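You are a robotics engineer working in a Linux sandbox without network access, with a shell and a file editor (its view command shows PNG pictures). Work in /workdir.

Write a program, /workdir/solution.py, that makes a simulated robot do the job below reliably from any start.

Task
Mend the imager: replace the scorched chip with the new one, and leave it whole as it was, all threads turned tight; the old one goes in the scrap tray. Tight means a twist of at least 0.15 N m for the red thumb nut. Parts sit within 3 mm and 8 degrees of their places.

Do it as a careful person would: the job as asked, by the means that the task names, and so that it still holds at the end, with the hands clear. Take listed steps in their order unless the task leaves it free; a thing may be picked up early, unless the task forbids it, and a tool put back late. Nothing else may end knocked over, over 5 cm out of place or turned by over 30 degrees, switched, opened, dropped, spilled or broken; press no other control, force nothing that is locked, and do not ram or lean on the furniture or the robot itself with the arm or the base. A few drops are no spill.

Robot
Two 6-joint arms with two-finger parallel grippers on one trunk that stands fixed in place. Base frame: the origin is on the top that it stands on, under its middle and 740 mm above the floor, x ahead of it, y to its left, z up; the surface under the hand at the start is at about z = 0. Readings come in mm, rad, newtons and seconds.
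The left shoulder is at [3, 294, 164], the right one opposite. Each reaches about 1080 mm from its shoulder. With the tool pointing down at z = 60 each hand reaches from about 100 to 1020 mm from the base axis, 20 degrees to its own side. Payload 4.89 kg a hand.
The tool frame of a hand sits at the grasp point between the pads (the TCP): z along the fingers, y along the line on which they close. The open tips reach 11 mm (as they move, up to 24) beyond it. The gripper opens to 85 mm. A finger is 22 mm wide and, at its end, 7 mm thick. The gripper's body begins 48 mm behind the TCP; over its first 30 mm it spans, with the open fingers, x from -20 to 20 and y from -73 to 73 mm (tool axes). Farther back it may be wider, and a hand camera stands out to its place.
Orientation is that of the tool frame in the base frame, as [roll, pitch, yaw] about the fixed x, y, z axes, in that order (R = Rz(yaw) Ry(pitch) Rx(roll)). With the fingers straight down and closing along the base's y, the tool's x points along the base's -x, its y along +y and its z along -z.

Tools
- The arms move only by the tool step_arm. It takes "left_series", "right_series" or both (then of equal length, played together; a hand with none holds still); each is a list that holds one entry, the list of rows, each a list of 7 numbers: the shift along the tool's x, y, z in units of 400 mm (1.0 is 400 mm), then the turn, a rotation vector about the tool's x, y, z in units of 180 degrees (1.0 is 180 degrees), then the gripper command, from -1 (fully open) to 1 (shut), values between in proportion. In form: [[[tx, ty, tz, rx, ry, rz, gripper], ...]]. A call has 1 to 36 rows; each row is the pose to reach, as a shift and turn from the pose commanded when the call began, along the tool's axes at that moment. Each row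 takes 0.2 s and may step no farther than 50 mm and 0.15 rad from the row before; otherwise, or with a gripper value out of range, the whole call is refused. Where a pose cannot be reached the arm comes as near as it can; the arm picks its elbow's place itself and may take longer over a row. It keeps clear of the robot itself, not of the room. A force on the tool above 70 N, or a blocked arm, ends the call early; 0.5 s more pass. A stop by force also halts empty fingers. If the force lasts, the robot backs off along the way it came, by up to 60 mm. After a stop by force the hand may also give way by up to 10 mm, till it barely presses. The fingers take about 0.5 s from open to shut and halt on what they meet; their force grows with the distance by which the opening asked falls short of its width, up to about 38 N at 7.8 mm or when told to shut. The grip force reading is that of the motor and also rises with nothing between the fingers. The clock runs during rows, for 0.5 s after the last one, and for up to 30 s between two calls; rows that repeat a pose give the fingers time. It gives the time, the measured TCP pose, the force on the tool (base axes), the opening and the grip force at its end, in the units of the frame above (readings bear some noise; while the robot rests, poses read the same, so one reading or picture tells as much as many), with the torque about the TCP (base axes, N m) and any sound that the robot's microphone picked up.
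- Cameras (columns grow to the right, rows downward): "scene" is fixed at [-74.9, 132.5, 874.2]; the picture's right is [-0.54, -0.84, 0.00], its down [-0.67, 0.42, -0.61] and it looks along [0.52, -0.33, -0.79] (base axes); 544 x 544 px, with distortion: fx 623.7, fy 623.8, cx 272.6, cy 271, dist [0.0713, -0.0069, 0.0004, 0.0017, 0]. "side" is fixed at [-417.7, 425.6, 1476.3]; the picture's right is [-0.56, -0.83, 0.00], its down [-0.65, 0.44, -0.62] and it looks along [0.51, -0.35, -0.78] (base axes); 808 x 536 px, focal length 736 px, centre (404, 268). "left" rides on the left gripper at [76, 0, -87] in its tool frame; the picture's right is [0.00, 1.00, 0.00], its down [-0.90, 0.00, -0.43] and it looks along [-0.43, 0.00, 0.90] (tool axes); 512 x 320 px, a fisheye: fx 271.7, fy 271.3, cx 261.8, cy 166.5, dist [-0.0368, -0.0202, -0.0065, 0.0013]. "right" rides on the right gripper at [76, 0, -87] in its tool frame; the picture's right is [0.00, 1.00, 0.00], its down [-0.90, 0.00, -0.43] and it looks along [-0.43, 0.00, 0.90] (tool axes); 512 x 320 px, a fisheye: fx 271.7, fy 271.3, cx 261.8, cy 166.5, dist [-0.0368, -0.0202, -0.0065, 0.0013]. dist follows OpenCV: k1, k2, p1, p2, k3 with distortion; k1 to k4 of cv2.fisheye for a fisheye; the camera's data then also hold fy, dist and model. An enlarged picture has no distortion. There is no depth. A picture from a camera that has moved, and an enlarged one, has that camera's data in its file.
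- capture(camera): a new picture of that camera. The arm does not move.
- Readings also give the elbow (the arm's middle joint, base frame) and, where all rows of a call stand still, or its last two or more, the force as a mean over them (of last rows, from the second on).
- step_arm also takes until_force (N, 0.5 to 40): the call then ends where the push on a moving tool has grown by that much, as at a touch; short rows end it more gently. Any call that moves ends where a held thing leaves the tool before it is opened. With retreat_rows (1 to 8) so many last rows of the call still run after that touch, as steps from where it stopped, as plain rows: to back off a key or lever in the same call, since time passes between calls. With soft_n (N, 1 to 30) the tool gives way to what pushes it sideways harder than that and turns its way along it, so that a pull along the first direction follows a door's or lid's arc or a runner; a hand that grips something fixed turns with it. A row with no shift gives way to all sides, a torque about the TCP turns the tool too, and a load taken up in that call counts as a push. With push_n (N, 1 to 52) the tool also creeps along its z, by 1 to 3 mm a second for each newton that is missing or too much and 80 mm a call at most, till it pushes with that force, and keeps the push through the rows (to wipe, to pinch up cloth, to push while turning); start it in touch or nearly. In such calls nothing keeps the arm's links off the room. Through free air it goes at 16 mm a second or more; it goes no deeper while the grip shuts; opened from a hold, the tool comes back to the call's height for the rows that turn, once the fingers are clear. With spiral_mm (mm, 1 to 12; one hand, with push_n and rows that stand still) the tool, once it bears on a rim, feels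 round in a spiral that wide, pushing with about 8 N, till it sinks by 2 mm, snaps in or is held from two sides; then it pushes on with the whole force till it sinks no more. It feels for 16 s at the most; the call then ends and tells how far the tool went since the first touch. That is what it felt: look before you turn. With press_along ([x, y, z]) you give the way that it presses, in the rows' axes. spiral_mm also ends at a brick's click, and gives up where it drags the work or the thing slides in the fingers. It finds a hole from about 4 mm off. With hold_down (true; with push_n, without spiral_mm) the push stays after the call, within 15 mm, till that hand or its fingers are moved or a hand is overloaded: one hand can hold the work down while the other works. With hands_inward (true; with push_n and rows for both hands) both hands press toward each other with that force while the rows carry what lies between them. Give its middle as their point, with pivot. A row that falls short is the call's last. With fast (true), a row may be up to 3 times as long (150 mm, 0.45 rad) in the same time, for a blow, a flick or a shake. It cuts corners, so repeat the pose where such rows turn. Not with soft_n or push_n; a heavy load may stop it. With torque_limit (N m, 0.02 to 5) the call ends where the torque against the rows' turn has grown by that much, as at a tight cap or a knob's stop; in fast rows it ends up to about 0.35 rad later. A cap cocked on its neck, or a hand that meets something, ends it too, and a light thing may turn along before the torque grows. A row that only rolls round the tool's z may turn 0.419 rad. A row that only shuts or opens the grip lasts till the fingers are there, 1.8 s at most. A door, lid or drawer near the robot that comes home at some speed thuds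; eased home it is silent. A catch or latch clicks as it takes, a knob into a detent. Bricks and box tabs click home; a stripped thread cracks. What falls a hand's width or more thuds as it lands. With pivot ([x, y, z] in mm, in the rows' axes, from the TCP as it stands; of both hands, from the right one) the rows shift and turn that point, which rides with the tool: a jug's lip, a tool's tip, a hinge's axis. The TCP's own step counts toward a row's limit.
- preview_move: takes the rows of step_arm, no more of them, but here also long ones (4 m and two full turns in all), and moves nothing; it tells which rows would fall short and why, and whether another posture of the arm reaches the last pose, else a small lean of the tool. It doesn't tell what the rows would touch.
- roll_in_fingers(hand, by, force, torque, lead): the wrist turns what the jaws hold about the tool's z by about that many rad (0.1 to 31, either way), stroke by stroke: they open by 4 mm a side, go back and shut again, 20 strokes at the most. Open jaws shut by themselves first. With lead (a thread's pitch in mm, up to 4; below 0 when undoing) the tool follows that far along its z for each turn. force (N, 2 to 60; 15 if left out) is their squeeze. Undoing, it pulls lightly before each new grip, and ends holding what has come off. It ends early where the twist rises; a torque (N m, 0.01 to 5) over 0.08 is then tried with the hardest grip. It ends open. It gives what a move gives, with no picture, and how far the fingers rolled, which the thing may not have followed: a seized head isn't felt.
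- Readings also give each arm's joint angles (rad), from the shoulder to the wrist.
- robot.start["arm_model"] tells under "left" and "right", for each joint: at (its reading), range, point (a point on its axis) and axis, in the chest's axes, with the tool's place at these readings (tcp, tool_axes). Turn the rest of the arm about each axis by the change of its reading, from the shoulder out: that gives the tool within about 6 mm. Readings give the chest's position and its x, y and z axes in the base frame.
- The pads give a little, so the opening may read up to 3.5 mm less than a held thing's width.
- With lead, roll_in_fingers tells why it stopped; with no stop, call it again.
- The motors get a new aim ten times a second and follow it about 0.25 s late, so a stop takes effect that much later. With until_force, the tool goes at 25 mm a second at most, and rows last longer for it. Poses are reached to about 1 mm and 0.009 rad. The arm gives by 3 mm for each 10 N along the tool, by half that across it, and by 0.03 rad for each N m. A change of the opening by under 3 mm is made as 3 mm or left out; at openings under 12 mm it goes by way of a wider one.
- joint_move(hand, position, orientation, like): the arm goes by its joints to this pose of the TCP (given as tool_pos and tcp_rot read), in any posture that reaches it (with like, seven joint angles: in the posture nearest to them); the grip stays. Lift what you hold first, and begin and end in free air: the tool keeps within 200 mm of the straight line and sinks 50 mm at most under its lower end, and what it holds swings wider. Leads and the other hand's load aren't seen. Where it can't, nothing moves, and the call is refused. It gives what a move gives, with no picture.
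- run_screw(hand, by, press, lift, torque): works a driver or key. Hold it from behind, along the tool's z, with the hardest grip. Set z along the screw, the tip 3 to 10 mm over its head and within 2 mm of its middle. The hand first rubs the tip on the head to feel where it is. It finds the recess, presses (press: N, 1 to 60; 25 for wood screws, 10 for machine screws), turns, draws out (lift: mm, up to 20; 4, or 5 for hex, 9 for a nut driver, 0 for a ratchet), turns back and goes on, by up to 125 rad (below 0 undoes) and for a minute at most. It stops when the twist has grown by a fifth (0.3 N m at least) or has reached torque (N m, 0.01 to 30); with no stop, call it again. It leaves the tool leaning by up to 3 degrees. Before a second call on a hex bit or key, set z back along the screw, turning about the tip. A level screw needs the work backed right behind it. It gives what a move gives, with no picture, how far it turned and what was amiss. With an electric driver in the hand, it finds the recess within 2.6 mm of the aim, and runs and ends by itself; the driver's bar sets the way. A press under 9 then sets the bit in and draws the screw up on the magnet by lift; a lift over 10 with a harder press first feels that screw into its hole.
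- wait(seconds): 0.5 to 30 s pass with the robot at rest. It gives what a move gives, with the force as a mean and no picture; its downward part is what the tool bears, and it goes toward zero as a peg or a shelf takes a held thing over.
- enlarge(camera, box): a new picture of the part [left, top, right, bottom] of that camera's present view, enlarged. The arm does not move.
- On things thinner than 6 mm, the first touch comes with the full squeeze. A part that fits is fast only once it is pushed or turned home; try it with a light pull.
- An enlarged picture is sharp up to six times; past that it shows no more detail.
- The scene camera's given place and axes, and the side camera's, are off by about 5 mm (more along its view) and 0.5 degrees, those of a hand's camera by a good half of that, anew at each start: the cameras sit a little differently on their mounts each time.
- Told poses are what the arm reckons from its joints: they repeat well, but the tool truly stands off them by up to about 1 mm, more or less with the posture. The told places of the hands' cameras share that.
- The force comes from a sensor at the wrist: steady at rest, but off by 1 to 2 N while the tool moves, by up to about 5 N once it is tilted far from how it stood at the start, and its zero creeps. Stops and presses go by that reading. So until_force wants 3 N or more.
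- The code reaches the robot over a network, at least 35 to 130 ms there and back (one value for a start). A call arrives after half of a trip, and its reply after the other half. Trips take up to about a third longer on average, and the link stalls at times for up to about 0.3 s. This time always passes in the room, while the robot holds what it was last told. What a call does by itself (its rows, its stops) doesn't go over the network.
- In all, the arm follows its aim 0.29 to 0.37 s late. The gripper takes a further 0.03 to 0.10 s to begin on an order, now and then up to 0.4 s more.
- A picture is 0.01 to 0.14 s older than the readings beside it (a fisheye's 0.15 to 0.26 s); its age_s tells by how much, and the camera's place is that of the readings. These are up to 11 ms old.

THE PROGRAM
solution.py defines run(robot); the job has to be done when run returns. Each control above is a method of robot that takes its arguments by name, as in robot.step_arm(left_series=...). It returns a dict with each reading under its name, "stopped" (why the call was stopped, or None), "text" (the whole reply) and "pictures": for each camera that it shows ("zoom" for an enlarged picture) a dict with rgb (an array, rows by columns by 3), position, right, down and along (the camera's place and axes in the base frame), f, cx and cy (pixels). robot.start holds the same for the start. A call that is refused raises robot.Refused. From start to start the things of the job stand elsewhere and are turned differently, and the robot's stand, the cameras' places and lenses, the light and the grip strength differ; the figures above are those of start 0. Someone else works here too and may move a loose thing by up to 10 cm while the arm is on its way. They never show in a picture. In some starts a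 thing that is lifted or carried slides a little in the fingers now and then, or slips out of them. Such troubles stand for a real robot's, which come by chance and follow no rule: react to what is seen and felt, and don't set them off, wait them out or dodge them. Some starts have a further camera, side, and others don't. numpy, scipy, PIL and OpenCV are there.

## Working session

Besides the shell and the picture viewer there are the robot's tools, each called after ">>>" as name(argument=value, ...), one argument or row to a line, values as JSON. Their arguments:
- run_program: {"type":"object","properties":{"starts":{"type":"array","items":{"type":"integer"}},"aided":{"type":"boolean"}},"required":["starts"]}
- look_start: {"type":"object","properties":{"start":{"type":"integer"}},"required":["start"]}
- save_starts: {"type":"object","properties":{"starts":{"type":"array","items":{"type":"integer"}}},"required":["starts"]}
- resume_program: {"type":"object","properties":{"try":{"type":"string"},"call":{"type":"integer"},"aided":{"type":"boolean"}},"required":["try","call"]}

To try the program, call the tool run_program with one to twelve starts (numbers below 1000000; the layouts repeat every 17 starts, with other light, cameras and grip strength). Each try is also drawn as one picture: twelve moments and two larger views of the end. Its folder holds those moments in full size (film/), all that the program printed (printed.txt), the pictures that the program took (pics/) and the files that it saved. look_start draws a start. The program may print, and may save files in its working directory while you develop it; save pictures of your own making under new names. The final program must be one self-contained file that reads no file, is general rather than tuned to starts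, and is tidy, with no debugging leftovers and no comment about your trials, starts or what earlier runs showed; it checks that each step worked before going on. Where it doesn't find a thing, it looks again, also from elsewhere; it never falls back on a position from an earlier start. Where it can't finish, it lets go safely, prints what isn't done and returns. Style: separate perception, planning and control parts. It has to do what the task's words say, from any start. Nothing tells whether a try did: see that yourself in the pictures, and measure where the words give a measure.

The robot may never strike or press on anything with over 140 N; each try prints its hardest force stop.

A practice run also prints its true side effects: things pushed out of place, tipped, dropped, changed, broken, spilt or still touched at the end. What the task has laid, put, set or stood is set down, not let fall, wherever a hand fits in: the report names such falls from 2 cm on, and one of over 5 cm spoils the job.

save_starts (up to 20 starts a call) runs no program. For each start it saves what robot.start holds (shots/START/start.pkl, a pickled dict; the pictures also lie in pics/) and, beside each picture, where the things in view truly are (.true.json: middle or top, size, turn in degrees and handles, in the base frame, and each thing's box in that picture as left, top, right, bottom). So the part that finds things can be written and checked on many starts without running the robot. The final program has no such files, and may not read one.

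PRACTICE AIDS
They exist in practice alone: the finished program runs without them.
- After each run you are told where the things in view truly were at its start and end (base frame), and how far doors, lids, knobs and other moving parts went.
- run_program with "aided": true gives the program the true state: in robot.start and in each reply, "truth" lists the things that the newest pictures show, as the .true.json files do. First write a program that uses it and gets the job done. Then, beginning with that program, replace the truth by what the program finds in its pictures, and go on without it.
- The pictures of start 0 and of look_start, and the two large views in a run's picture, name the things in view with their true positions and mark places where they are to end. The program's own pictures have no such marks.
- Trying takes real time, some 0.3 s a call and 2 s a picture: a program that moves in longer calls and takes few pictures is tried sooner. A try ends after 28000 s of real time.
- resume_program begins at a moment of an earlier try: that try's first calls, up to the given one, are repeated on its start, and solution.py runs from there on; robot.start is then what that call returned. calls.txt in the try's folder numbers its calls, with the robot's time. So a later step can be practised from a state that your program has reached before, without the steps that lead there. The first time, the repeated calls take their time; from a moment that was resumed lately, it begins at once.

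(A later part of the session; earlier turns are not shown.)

View /workdir/pics/m.png

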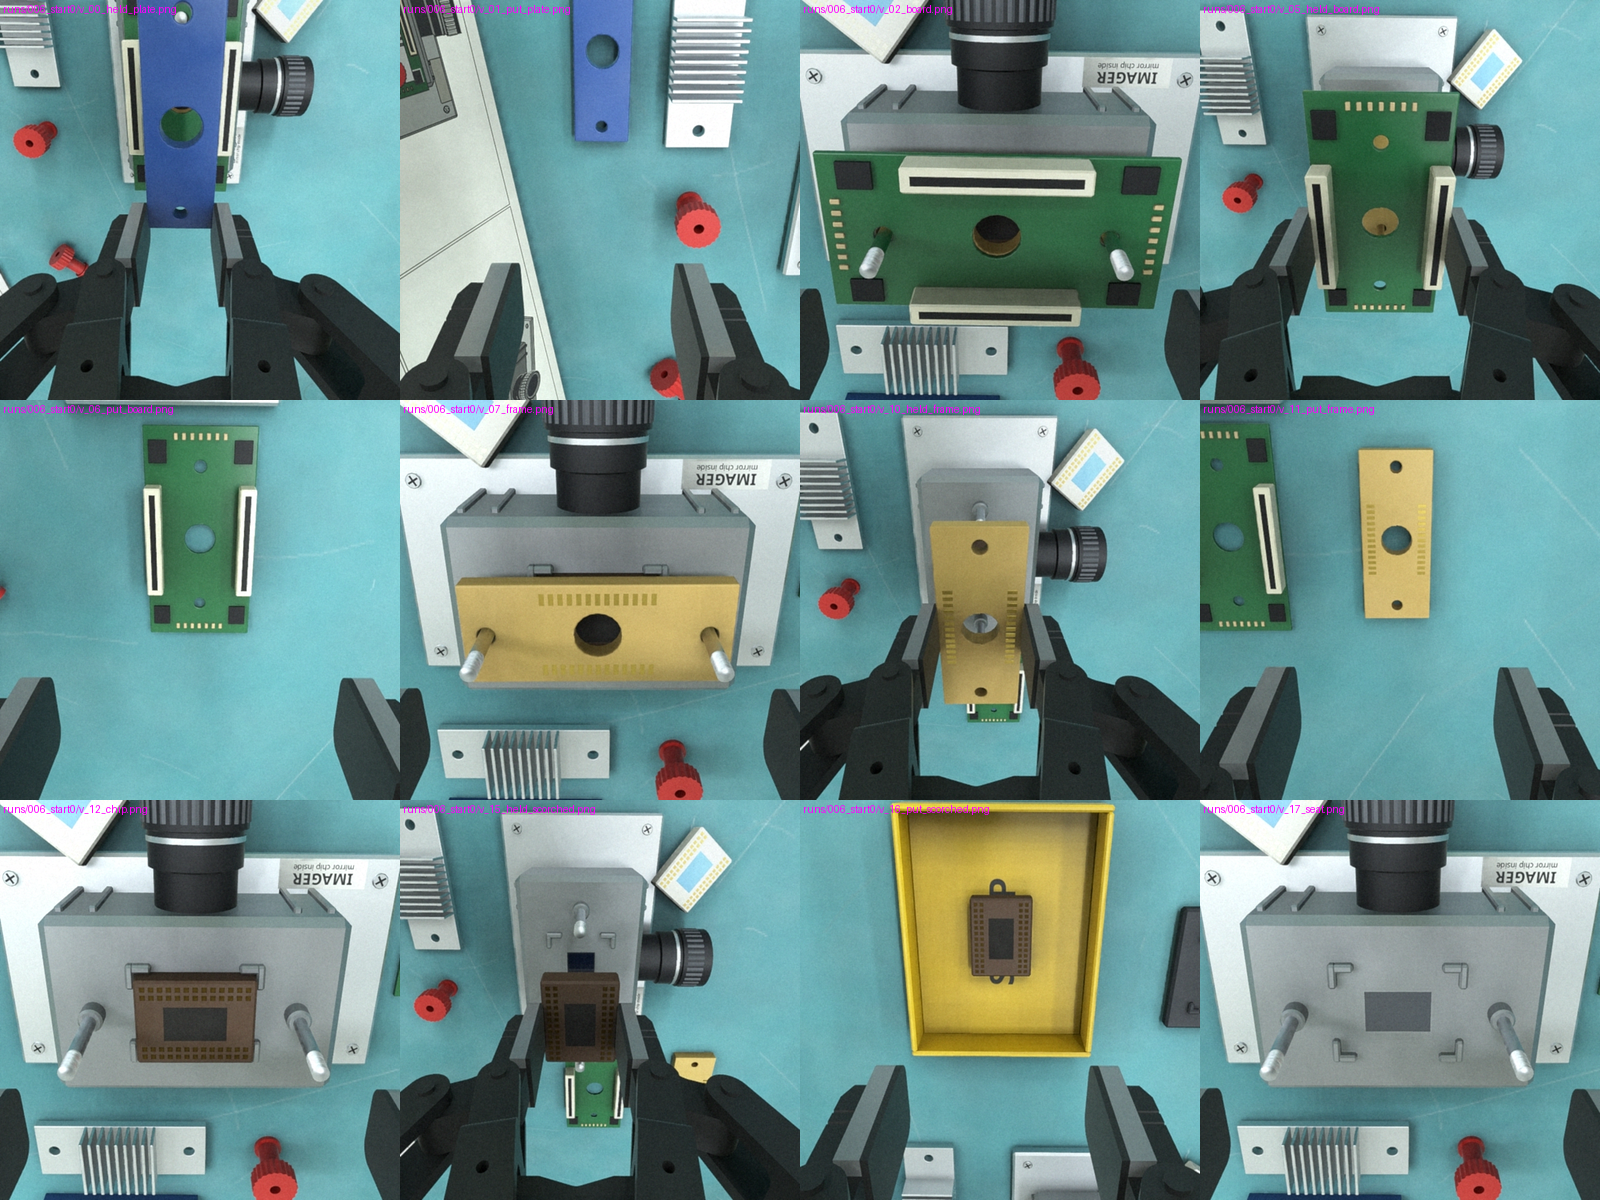

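```bash
cd /workdir; ls; ls src dev runs | head -120; cat src/00_head.py src/10_geometry.py
```

```text
dev
mont.py
pics
runs
shots
solution.py
src
start0
tab.py
dev:
base.py
colours.py
dims.py
dims2.py
dims3.py
dims4.py
e1.py
e10.py
e11.py
e2.py
e3.py
e4.py
e5.py
e6.py
e7.py
e8.py
e9.py
meas.py
util.py

runs:
002_start0
003_start0
004_start0
005_start0
006_start0
007_start10
007_start12
007_start14
007_start2
008_start1
008_start103
008_start120
008_start137
008_start154
008_start171
008_start18
008_start188
008_start35
008_start52
008_start69
008_start86
009_start0
010_start0
010_start4
011_start0
011_start15
011_start4
012_start0
012_start1
012_start10
012_start13
012_start2
012_start3
012_start4
012_start5
012_start6
012_start7
012_start8
012_start9

src:
00_head.py
10_geometry.py
30_view.py
50_kinematics.py
"""Mend the imager: swap its scorched chip for the new one and put it together again."""

import itertools
from dataclasses import dataclass, field

import cv2
import numpy as np
from numpy.linalg import inv
from scipy import ndimage
from scipy.optimize import least_squares
from scipy.spatial.transform import Rotation

# --------------------------------------------------------------------------------------
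# Geometry: poses are 4 x 4 matrices, lengths are mm, angles are rad
# --------------------------------------------------------------------------------------

UP = np.array([0.0, 0.0, 1.0])


def unit(vector):
    return np.asarray(vector, float) / np.linalg.norm(vector)


def wrapped(angle, period=2 * np.pi):
    return (angle + period / 2) % period - period / 2


def pose(place=(0, 0, 0), turn=(0, 0, 0)):
    """A pose from a place and either a rotation vector or a rotation matrix."""
    matrix = np.eye(4)
    turn = np.asarray(turn, float)
    matrix[:3, :3] = turn if turn.ndim == 2 else cv2.Rodrigues(turn)[0]
    matrix[:3, 3] = place
    return matrix


def level(x, y, z, yaw):
    return pose((x, y, z), (0, 0, yaw))


def shifted(matrix, by):
    return pose(by) @ matrix


def raised(matrix, by):
    return shifted(matrix, by * UP)


def apply(matrix, points):
    return np.asarray(points, float) @ matrix[:3, :3].T + matrix[:3, 3]


def yaw_of(matrix):
    return np.arctan2(matrix[1, 0], matrix[0, 0])


def tilt_of(matrix):
    """The angle between a pose's z axis and the vertical."""
    return np.arccos(np.clip(matrix[2, 2], -1, 1))


def turn_of(matrix):
    return Rotation.from_matrix(matrix[:3, :3]).as_rotvec()


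def swing(start, end):
    """The shortest rotation vector that takes one direction to another."""
    axis = np.cross(start, end)
    sine = np.linalg.norm(axis)
    return axis * np.arctan2(sine, np.dot(start, end)) / sine if sine > 1e-9 else np.zeros(3)


def apart(first, second):
    """The level distance between two poses."""
    return np.linalg.norm(first[:2, 3] - second[:2, 3])


class Shape:
    """A rigid thing made of boxes and upright drums, with the edges that a camera can see.

    A box is (x, y, length, width, bottom, top) and a drum is (x, y, radius, bottom, top).
    Rings (x, y, z, radius) and frames (x, y, z, length, width) are outlines on level faces.
    """

    SPACING = 1.5

    def __init__(self, boxes=(), drums=(), rings=(), frames=()):
        self.boxes = [(np.array([x - l / 2, y - w / 2, z0]), np.array([x + l / 2, y + w / 2, z1]))
                      for x, y, l, w, z0, z1 in boxes]
        self.drums = list(drums)
        lines = [self._ring(*ring) for ring in rings]
        lines += [self._ring(x, y, z, r) for x, y, r, z0, z1 in drums for z in (z0, z1)]
        outlines = list(frames) + [(x, y, z, l, w) for x, y, l, w, z0, z1 in boxes for z in (z0, z1)]
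        for x, y, z, l, w in outlines:
            corners = [(x + i * l / 2, y + j * w / 2, z) for i, j in ((1, 1), (-1, 1), (-1, -1), (1, -1))]
            lines += [self._line(corners[k - 1], corners[k]) for k in range(4)]
        for x, y, l, w, z0, z1 in boxes:
            if z1 - z0 > 4:
                lines += [self._line((x + i * l / 2, y + j * w / 2, z0), (x + i * l / 2, y + j * w / 2, z1))
                          for i in (1, -1) for j in (1, -1)]
        self.lines = np.vstack(lines)

    def _line(self, start, end):
        start, end = np.array(start, float), np.array(end, float)
        count = max(1, round(np.linalg.norm(end - start) / self.SPACING))
        share = (np.arange(count)[:, None] + 0.5) / count
        return np.hstack([start + share * (end - start), np.tile(unit(end - start), (count, 1))])

    def _ring(self, x, y, z, radius):
        angle = np.linspace(0, 2 * np.pi, max(20, round(2 * np.pi * radius / self.SPACING)), endpoint=False)
        cos, sin, flat = np.cos(angle), np.sin(angle), np.zeros_like(angle)
        return np.column_stack([x + radius * cos, y + radius * sin, flat + z, -sin, cos, flat])

    def hides(self, points, eye, margin=-0.15):
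        """Which points this shape, grown by the margin, hides from the eye (all in its own frame)."""
        ray = eye - points
        ray[np.abs(ray) < 1e-9] = 1e-9
        hidden = np.zeros(len(points), bool)
        for low, high in self.boxes:
            first, second = (low - margin - points) / ray, (high + margin - points) / ray
            enter, leave = np.minimum(first, second).max(1), np.maximum(first, second).min(1)
            hidden |= np.maximum(enter, 0) < np.minimum(leave, 1)
        for x, y, radius, bottom, top in self.drums:
            offset = points[:, :2] - (x, y)
            square = (ray[:, :2] ** 2).sum(1)
            middle = -(offset * ray[:, :2]).sum(1) / square
            half = np.sqrt(np.maximum(middle ** 2 - ((offset ** 2).sum(1) - (radius + margin) ** 2) / square, 0))
            first, second = (bottom - margin - points[:, 2]) / ray[:, 2], (top + margin - points[:, 2]) / ray[:, 2]
            enter = np.maximum(middle - half, np.minimum(first, second))
            leave = np.minimum(middle + half, np.maximum(first, second))
            hidden |= np.maximum(enter, 0) < np.minimum(leave, 1)
        return hidden

    def edges_seen_from(self, eye):
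        """Points on the visible edges, and the edges' directions there."""
        lines = [self.lines]
        for x, y, radius, bottom, top in self.drums:
            away = np.hypot(eye[0] - x, eye[1] - y)
            if away > 2 * radius:
                for side in (1, -1):
                    angle = np.arctan2(eye[1] - y, eye[0] - x) + side * np.arccos(radius / away)
                    limb = (x + radius * np.cos(angle), y + radius * np.sin(angle))
                    lines.append(self._line((*limb, bottom), (*limb, top)))
        lines = np.vstack(lines)
        lines = lines[~self.hides(lines[:, :3], eye)]
        return lines[:, :3], lines[:, 3:]

    def hulls(self):
        """The corners of each of its convex pieces."""
        pieces = [np.array(list(itertools.product(*zip(low, high)))) for low, high in self.boxes]
        pieces += [np.vstack([self._ring(x, y, z, r)[:, :3] for z in (z0, z1)]) for x, y, r, z0, z1 in self.drums]
        return pieces

    def corners(self):
        return np.vstack(self.hulls())
```

```bash
cd /workdir; cat src/30_view.py src/50_kinematics.py
```

```text
# --------------------------------------------------------------------------------------
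# Perception: pictures, and fitting shapes to their edges
# --------------------------------------------------------------------------------------


def sample(image, pixels):
    pixels = np.asarray(pixels, np.float32)
    return cv2.remap(image, pixels[..., 0], pixels[..., 1], cv2.INTER_LINEAR)


def fingers(gap):
    """The fingers and their links at an opening, in the tool frame, as far as they block the view."""
    tip = tip_reach(gap)
    return Shape(boxes=[box for side in (1, -1) for box in (
        (0, side * (gap / 2 + 4), 22, 8, tip - 38, tip),
        (0, side * (gap / 2 + 10), 24, 8, tip - 38, tip - 12),
        (0, side * (gap / 2 + 16), 38, 30, tip - 70, tip - 36))] + [(0, 0, 44, 130, -80, -42)])


class View:
    """An undistorted picture of the hand camera, with where the hand stood and how wide it was open."""

    def __init__(self, picture, tool, gap, mount):
        self.rgb = picture["rgb"]
        self.focal = picture["f"]
        self.centre = np.array([picture["cx"], picture["cy"]])
        axes = np.column_stack([picture["right"], picture["down"], picture["along"]])
        self.told = pose(picture["position"], Rotation.from_matrix(axes).as_matrix())
        self.tool, self.fingers = tool, fingers(gap)
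        self.remount(mount)
        smooth = cv2.GaussianBlur(self.rgb.astype(np.float32), (0, 0), 0.9)
        self.slopes = [cv2.Sobel(smooth, cv2.CV_32F, 1 - k, k, scale=1 / 8) for k in (0, 1)]
        self.grain = max(0.25, np.median(np.sqrt((self.slopes[0] ** 2 + self.slopes[1] ** 2).sum(2))))

    def remount(self, mount):
        """Correct the camera's told pose by how it truly sits on its mount."""
        self.camera = self.told @ mount
        self.eye = self.camera[:3, 3]

    def project(self, points):
        seen = (points - self.eye) @ self.camera[:3, :3]
        return self.focal * seen[..., :2] / np.maximum(seen[..., 2:], 1.0) + self.centre

    def cast(self, pixel, height):
        """The point at a height that a pixel shows."""
        ray = self.camera[:3, :3] @ np.append((np.asarray(pixel) - self.centre) / self.focal, 1)
        return self.eye + ray * (height - self.eye[2]) / ray[2]

    def shows(self, points, others=()):
        """Which points are in the picture, hidden neither by the fingers nor by other (shape, pose) things."""
        pixels = self.project(points)
        shown = ((pixels > 3) & (pixels < np.array(self.rgb.shape[1::-1]) - 4)).all(1)
        for shape, where in [(self.fingers, self.tool), *others]:
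            back = inv(where)
            shown[shown] = ~shape.hides(apply(back, points[shown]), apply(back, self.eye), margin=0.4)
        return shown

    def match(self, shape, where, reach, others=()):
        """Seek each visible edge of a shape in the picture, up to so many pixels to either side.

        Gives the edge points (shape frame), their normals in the picture, where along these the
        picture's edge lies, how far that is from the shape's edge, and its clearness (0 to 1).
        """
        points, ways = shape.edges_seen_from(apply(inv(where), self.eye))
        shown = self.shows(apply(where, points), others)
        points, ways = points[shown], ways[shown]
        if not len(points):
            return points, np.zeros((0, 2)), np.zeros(0), np.zeros(0), np.zeros(0)
        pixels = self.project(apply(where, points))
        along = self.project(apply(where, points + 0.1 * ways)) - pixels
        normals = along[:, ::-1] * (1, -1) / np.maximum(np.linalg.norm(along, axis=1, keepdims=True), 1e-9)
        steps = np.arange(-reach - 0.5, reach + 0.51, 0.5)
        probes = pixels[:, None] + steps[:, None] * normals[:, None]
        by_x, by_y = (sample(slope, probes) for slope in self.slopes)
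        nx, ny = normals[:, 0, None, None], normals[:, 1, None, None]
        across, askew = ((by_x * nx + by_y * ny) ** 2).sum(2), ((by_x * ny - by_y * nx) ** 2).sum(2)
        strength = np.sqrt(np.maximum(across - 3 * askew, 0))
        before, here, after = strength[:, :-2], strength[:, 1:-1], strength[:, 2:]
        clear = (here >= before) * (here > after) * here ** 2 / (here ** 2 + (3 * self.grain) ** 2)
        merit = clear * here ** 0.25 * np.exp(-(steps[1:-1] / reach) ** 2)
        best = (np.arange(len(points)), merit.argmax(1))
        bend = np.minimum(before[best] - 2 * here[best] + after[best], -1e-6)
        offsets = steps[1:-1][best[1]] + np.clip(0.25 * (before[best] - after[best]) / bend, -0.25, 0.25)
        return points, normals, (pixels * normals).sum(1) + offsets, offsets, clear[best]


def adjust(views, things, spread, others=(), reaches=(9, 6, 4, 3, 2)):
    """Find the numbers that best lay shapes on the edges in the views.

    things(numbers) gives the (shape, pose) pairs; spread tells how far each number may well be from 0.
    """
    spread = np.asarray(spread, float)
    scaled = np.zeros(len(spread))
    for reach in reaches:
        placed = things(scaled * spread)
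        matches = [(k, view, view.match(*thing, reach, [*others, *placed[:k], *placed[k + 1:]]))
                   for view in views for k, thing in enumerate(placed)]

        def misses(trial):
            moved = things(trial * spread)
            return np.concatenate([(view.project(apply(moved[k][1], points)) * normals).sum(1) - goal
                                   for k, view, (points, normals, goal, _, _) in matches])

        clear = np.concatenate([match[4] for _, _, match in matches])
        for _ in range(3):
            miss = misses(scaled)
            slopes = np.column_stack([(misses(scaled + step) - miss) / 1e-3 for step in 1e-3 * np.eye(len(spread))])
            weights = 0.3 * clear / (1 + (miss / (0.3 * reach)) ** 2)
            scaled -= np.linalg.solve(slopes.T @ (weights[:, None] * slopes) + np.eye(len(spread)),
                                      slopes.T @ (weights * miss) + scaled)
    return scaled * spread


def agreement(views, shape, where, others=()):
    """The share of a shape's visible edges that the views bear out."""
    matches = [view.match(shape, where, 2, others) for view in views]
    merit = np.concatenate([clear * (np.abs(offsets) < 1.6) for _, _, _, offsets, clear in matches])
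    return merit.sum() / max(len(merit), 40 * len(views))


# --------------------------------------------------------------------------------------
# Planning: the arm's wrist and its routes
# --------------------------------------------------------------------------------------


class Wrist:
    """Relates tool poses to the angle of the arm's last joint, so that routes never run into its stop."""

    LIMIT = 2.85

    def __init__(self, model):
        points, axes = np.array(model["point"]), np.array(model["axis"])
        self.base = points[0, :2]
        self.length = points[5, 2] - model["tcp"][2]
        self.offset = np.dot(points[6] - points[0], axes[1])

    def _across(self, place, pointing):
        """The direction of the elbow's axis."""
        away = (place - self.length * pointing)[:2] - self.base
        heading = np.arctan2(away[1], away[0]) - np.arcsin(np.clip(self.offset / np.linalg.norm(away), -1, 1))
        return np.array([-np.sin(heading), np.cos(heading), 0])

    def angle(self, tool):
        across = self._across(tool[:3, 3], tool[:3, 2])
        return np.arctan2(across @ tool[:3, 0], across @ tool[:3, 1])

    def tool(self, place, angle, pointing=-UP):
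        across = self._across(np.asarray(place, float), pointing)
        closing = unit(across - pointing * (across @ pointing))
        unrolled = np.column_stack([np.cross(closing, pointing), closing, pointing])
        return pose(place, unrolled) @ level(0, 0, 0, angle)

    def room(self, tool):
        """How far the wrist is from the axis of the arm's base."""
        return np.linalg.norm((tool[:3, 3] - self.length * tool[:3, 2])[:2] - self.base)

    def between(self, start, end, share):
        """A pose on the way from one to another: round the arm's base, with the wrist turning evenly."""
        first, last = (complex(*(tool[:2, 3] - self.base)) for tool in (start, end))
        spot = first * (last / first) ** share
        mixed = (1 - share) * start + share * end
        place = (self.base[0] + spot.real, self.base[1] + spot.imag, mixed[2, 3])
        return self.tool(place, (1 - share) * self.angle(start) + share * self.angle(end), unit(mixed[:3, 2]))

    def route(self, start, end, stride, turn=0.14):
        """Even steps from one pose to another, none longer than stride or turning by more than turn."""
        for count in itertools.count(1):
            path = [self.between(start, end, (k + 1) / count) for k in range(count)]
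            steps = [inv(before) @ after for before, after in zip([start] + path, path)]
            if all(np.linalg.norm(s[:3, 3]) <= stride and np.linalg.norm(turn_of(s)) <= turn for s in steps):
                return path
```

```bash
cd /workdir; cat dev/base.py dev/util.py; cat dev/e11.py; cat dev/meas.py; cat dev/dims4.py
```

```text
import numpy as np, cv2, pickle
from scipy.spatial.transform import Rotation as Rot, Slerp

def down(yaw):
    """tool pointing down, tool x along azimuth yaw"""
    c,s=np.cos(yaw),np.sin(yaw)
    return np.array([[c,s,0],[s,-c,0],[0,0,-1.]])

class Arm:
    def __init__(s,robot,side):
        s.robot=robot; s.side=side; s.grip=-1.; s.take(robot.start); s.sync()
    def take(s,r):
        s.last=r
        s.p=np.array(r[s.side+'_tool_pos'],float); s.R=Rot.from_euler('xyz',r[s.side+'_tcp_rot']).as_matrix()
        s.gap=r[s.side+'_finger_gap']; s.F=np.array(r[s.side+'_wrist_force']); s.q=r[s.side+'_joint angles']
        return r
    def sync(s): s.cp=s.p.copy(); s.cR=s.R.copy()
    def rows(s,poses):
        out=[]
        for p,R,g in poses:
            out.append([*(s.cR.T@(p-s.cp)/400),*(Rot.from_matrix(s.cR.T@R).as_rotvec()/np.pi),g])
        return [[list(map(float,r)) for r in out]]
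    def play(s,poses,**kw):
        r=s.robot.step_arm(**{s.side+'_series':s.rows(poses)},**kw); s.take(r)
        if r['stopped']: s.sync()
        else: s.cp,s.cR=poses[-1][0].copy(),poses[-1][1].copy()
        s.grip=poses[-1][2]
        return r
    def go(s,p=None,R=None,gap=None,step=40,turn=0.14,hold=1,**kw):
        p=s.cp if p is None else np.array(p,float); R=s.cR if R is None else R
        g=s.grip if gap is None else float(np.clip(1-2*gap/85,-1,1))
        rv=Rot.from_matrix(s.cR.T@R).as_rotvec()
        n=max(1,int(np.ceil(max(np.linalg.norm(p-s.cp)/step,np.linalg.norm(rv)/turn))))
        poses=[(s.cp+(p-s.cp)*i/n,s.cR@Rot.from_rotvec(rv*i/n).as_matrix(),g) for i in range(1,n+1)]
        poses+=[poses[-1]]*hold
        while poses:
            r=s.play(poses[:36],**kw); poses=poses[36:]
            if r['stopped']: break
        return r
def say(tag,r):
    print('==',tag,'stopped:',r['stopped']); print('   '+' | '.join(l for l in r['text'].split('\n') if not l.startswith(('left_','chest'))))
def tr(r,names=('nut',)):
    for t in r.get('truth',[]):
        if any(n in t['name'] for n in names): print('      T',t['name'],t.get('centre'),t.get('yaw'),t.get('tilt'),t.get('foot_top_z'))
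def say(tag,r,s='right'):
    print('==',tag,'t',r['clock'],'p',r[s+'_tool_pos'],'r',r[s+'_tcp_rot'],'F',r.get(s+'_mean force',r[s+'_wrist_force']),'T',r[s+'_torque'],'gap',r[s+'_finger_gap'],r[s+'_finger_force'],'q7',r[s+'_joint angles'][6],'|',(r['stopped'] or '')[:110], r.get('sound',''))
def G(gap): return float(np.clip(1-2*gap/85,-1,1))
def stroke(a,p,y0,y1,dz,gap,hold=1,**kw):
    n=int(np.ceil(abs(y1-y0)/0.4))
    poses=[(np.array(p)+[0,0,dz*i/n],down(y0+(y1-y0)*i/n),G(gap)) for i in range(1,n+1)]
    return a.play(poses+[poses[-1]]*hold,**kw)
SNAPS=[]
def snap(robot,a,tag,box=(160,60,360,260),cam=None):
    r=robot.enlarge(camera=cam or a.side,box=list(box)) if box else robot.capture(camera=cam or a.side)
    pic=list(r['pictures'].values())[0]
    SNAPS.append(dict(tag=tag,pic=pic,p=a.p.copy(),R=a.R.copy(),gap=a.gap,truth=r.get('truth')))
    pickle.dump(SNAPS,open('snaps.pkl','wb'))
    cv2.imwrite(f'v_{len(SNAPS)-1:02d}_{tag}.png',pic['rgb'][...,::-1])
    return r
def yaw_of(R): return np.arctan2(R[1,0],R[0,0])
def turn_to(a,p,yaw,gap=None):
    """yaw unwrapped round pi"""
    y0=(yaw_of(a.cR)-0.6)%(2*np.pi)+0.6
    n=int(max(1,np.ceil(abs(yaw-y0)/0.14 if np.linalg.norm(p-a.cp)>1 else abs(yaw-y0)/0.4),np.ceil(np.linalg.norm(p-a.cp)/40)))
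    g=a.grip if gap is None else G(gap); p0=a.cp.copy()
    poses=[(p0+(p-p0)*i/n,down(y0+(yaw-y0)*i/n),g) for i in range(1,n+1)]; poses+=[poses[-1]]*2
    while poses: r=a.play(poses[:36]); poses=poses[36:]
    return r
def setdown(a,xy,ztcp,yaw,gap):
    turn_to(a,np.array([*xy,a.cp[2]]),yaw); a.go([*xy,ztcp+6]); r=a.go([*xy,ztcp-6],until_force=4,step=2,hold=0); say('down',r)
    a.go(gap=gap,hold=2); a.go(a.cp+[0,0,60])
def unscrew(a,xy):
    yc=np.pi+0.6; p=np.array([*xy,130.])
    turn_to(a,np.array([*xy,170.]),yc-2.6,40); a.go(p)
    for i in range(20):
        a.go(gap=0,hold=2); r=stroke(a,p,yc-2.6,yc+2.6,0.66,0,hold=0); p=p+[0,0,0.66]
        if i>=5:
            r=a.go(p+[0,0,2.5],hold=3); say('pull',r)
            if r['right_mean force'][2]>-2.5: break
        a.go(p,gap=36,hold=1); stroke(a,p,yc+2.6,yc-2.6,0,36,hold=0)
    a.go(p+[0,0,30])
import pickle
LOG=open('log.txt','w')
def print(*a): LOG.write(' '.join(map(str,a))+'\n'); LOG.flush()
class Arm:
    def __init__(s,robot,side):
        s.robot,s.side=robot,side; s.wrist=Wrist(robot.start['arm_model'][side]); s.read(robot.start); s.aim=s.tool
    def read(s,r):
        s.last=r; s.tool=pose(r[s.side+'_tool_pos'],Rotation.from_euler('xyz',r[s.side+'_tcp_rot']).as_matrix())
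    def rows(s,path):
        return [[[*map(float,(inv(s.aim)@p)[:3,3]/400),*map(float,turn_of(inv(s.aim)@p)/np.pi),-1.] for p in path]]
    def go(s,goal):
        path=s.wrist.route(s.aim,goal,45)+[goal]*2
        while path:
            r=s.robot.step_arm(**{s.side+'_series':s.rows(path[:36])}); s.read(r); s.aim=path[:36][-1]; path=path[36:]
            if r['stopped']: print('STOP',r['stopped']); s.aim=s.tool
        print(s.side,r['clock'],(s.tool-goal)[:3,3].round(1),round(s.wrist.angle(s.tool),3),r[s.side+'_joint angles'])
    def reach(s,goals):
        path=[];at=s.aim
        for g in goals: path+=s.wrist.route(at,g,150,0.5); at=g
        return s.robot.preview_move(**{s.side+'_series':s.rows(path)})
def run(robot):
    a=Arm(robot,'right'); l=Arm(robot,'left'); S=[]
    l.go(raised(l.aim,400-l.aim[2,3])); l.go(l.wrist.tool((450,330,400),0))
    a.go(raised(a.aim,max(0,340-a.aim[2,3])))
    for x,y,q in ((450,-400,0),(450,-350,2.7),(420,-60,2.7),(220,-40,1.5),(280,-230,2.7),(300,-200,-1.2)):
        a.go(a.wrist.tool((x,y,340),q))
        for box in ([100,0,420,320],[40,20,480,300]):
            r=robot.enlarge(camera='right',box=box); S.append(dict(pic=r['pictures']['zoom'],truth=r['truth'],tool=a.tool,box=box))
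    T={t['name']:t for s in S for t in s['truth'] if 'centre' in t}
    c=T['chip driver board']['centre']
    for q in (-2.4,-0.8,0.8,2.4):
        a.go(a.wrist.tool((c[0],c[1],340 if q==-2.4 else 175),q)); a.go(a.wrist.tool((c[0],c[1],175),q)); r=robot.enlarge(camera='right',box=[160,50,360,250]); S.append(dict(pic=r['pictures']['zoom'],truth=r['truth'],tool=a.tool))
    pickle.dump(dict(start={k:v for k,v in robot.start.items() if k!='pictures'},cam={k:v for k,v in robot.start['pictures']['right'].items() if k!='rgb'},snaps=S),open('survey.pkl','wb'))
    if abs(T['new chip']['centre'][0]-214)<2:
        a.go(raised(a.aim,100)); a.go(a.wrist.tool((340,-260,250),0))
        for az in (0.2,1.1):
          for r in (130,160,190,220,250,280):
            for d,ld in ((np.pi,np.pi),(np.pi+.8,np.pi+.8),(np.pi-.8,np.pi-.8),(.8,np.pi+.8),(-.8,np.pi-.8),(np.pi/2,np.pi),(-np.pi/2,np.pi),(0,np.pi)):
                out=''
                for lean in (0,.2,.4,.6,.8,1.0):
                    P=np.array([60+r*np.cos(az),-420+r*np.sin(az),26])
                    T0=pose(P,np.diag([1,-1,-1.]))@level(0,0,0,-(az+d)); w=np.array([np.cos(az+ld),np.sin(az+ld),0])
                    T0[:3,:3]=cv2.Rodrigues(swing(-UP,-UP*np.cos(lean)+w*np.sin(lean)))[0]@T0[:3,:3]
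                    if a.wrist.room(T0)<150 or abs(a.wrist.angle(T0))>3: out+='q'; continue
                    ok='every row is in reach' in a.reach([raised(T0,130),T0]); out+='+' if ok else '.'
                    if ok: break
                print('az',az,'r',r,'d',round(d,1),out,round(a.wrist.room(T0)))
import pickle, numpy as np, cv2
def load(run): return pickle.load(open(f'/workdir/runs/{run}/snaps.pkl','rb'))
def rect(pic,z,c=(342,-100),yaw=-np.pi/2,W=200,H=150,s=4):
    u,v=np.meshgrid((np.arange(W*s)+.5)/s-W/2,H/2-(np.arange(H*s)+.5)/s)
    P=np.stack([c[0]+np.cos(yaw)*u-np.sin(yaw)*v,c[1]+np.sin(yaw)*u+np.cos(yaw)*v,u*0+z],-1)-pic['position']
    d=P@pic['along']
    im=cv2.remap(pic['rgb'],(pic['f']*(P@pic['right'])/d+pic['cx']).astype('f4'),(pic['f']*(P@pic['down'])/d+pic['cy']).astype('f4'),cv2.INTER_CUBIC)
    for x in range(-W//2,W//2+1,10):
        for y in range(-70,71,10):
            cv2.circle(im,(int((x+W/2)*s),int((H/2-y)*s)),2 if x%50==0 and y%50==0 else 1,(255,0,255),-1)
    cv2.putText(im,f'z={z}',(5,15),0,.5,(255,255,0))
    return im
if __name__=='__main__':
    A=load('006_start0'); B=load('005_start0')
    ims=[rect(B[0]['pic'],5),rect(A[17]['pic'],52),rect(A[2]['pic'],72),rect(B[0]['pic'],100)]
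    cv2.imwrite('/tmp/a.png',np.vstack([np.hstack(ims[:2]),np.hstack(ims[2:])])[...,::-1])
exec(open('/workdir/dev/dims2.py').read().split("if __name__=='__main__':\n    views")[0])
import json
m0=np.load('/tmp/m1.npy'); M=pose(m0[:3],m0[3:6]); I=level(m0[6],m0[7],0,m0[8])
v0=mk(A[17]); N=inv(v0.tool)@v0.told; print(N.round(3))
def fv(f,gap=85):
    j=json.load(open(f+'.json')); j={k:np.array(v) for k,v in j.items()}; j['rgb']=cv2.imread(f+'.png')[...,::-1].copy()
    v=View(j,np.eye(4),gap,M); v.tool=v.told@inv(N); return v
views=[fv(f'/workdir/runs/002_start0/pics/{n}_zoom') for n in ('012','014','018')]
build=lambda d:Shape(drums=[(0,0,d['hr'],d['h0'],32),(0,0,d['nr'],d['f1'],d['h0']),(0,0,d['fr'],0,d['f1'])],rings=[(0,0,32,d['br'])])
for s in (1,-1):
    d=dict(hr=11.2,h0=18,nr=5.5,f1=3,fr=7.5,br=2.5); w=I@pose((37*s,0,85))
    for it in range(7):
        sh=build(d); x=adjust(views,lambda x:[(sh,w@pose(x[:3]))],[1,1,.3],reaches=(5,3,2)); w=w@pose(x[:3])
        d=resid(views,build,d,[w]*3,list(d),reach=5 if it<3 else 2.5)
    print((inv(I)@w)[:3,3].round(2),w[:3,3].round(2),agreement(views,build(d),w),{k:round(float(v),2) for k,v in d.items()})
ims=[overlay(v,[(build(d),I@pose((37*s,0,85))) for s in (1,-1)],2)[500:850] for v in views[:1]]+[overlay(views[1],[(build(d),I@pose((37*s,0,85))) for s in (1,-1)],2)[674:]]
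cv2.imwrite('/tmp/a.png',np.vstack(ims)[...,::-1])
```

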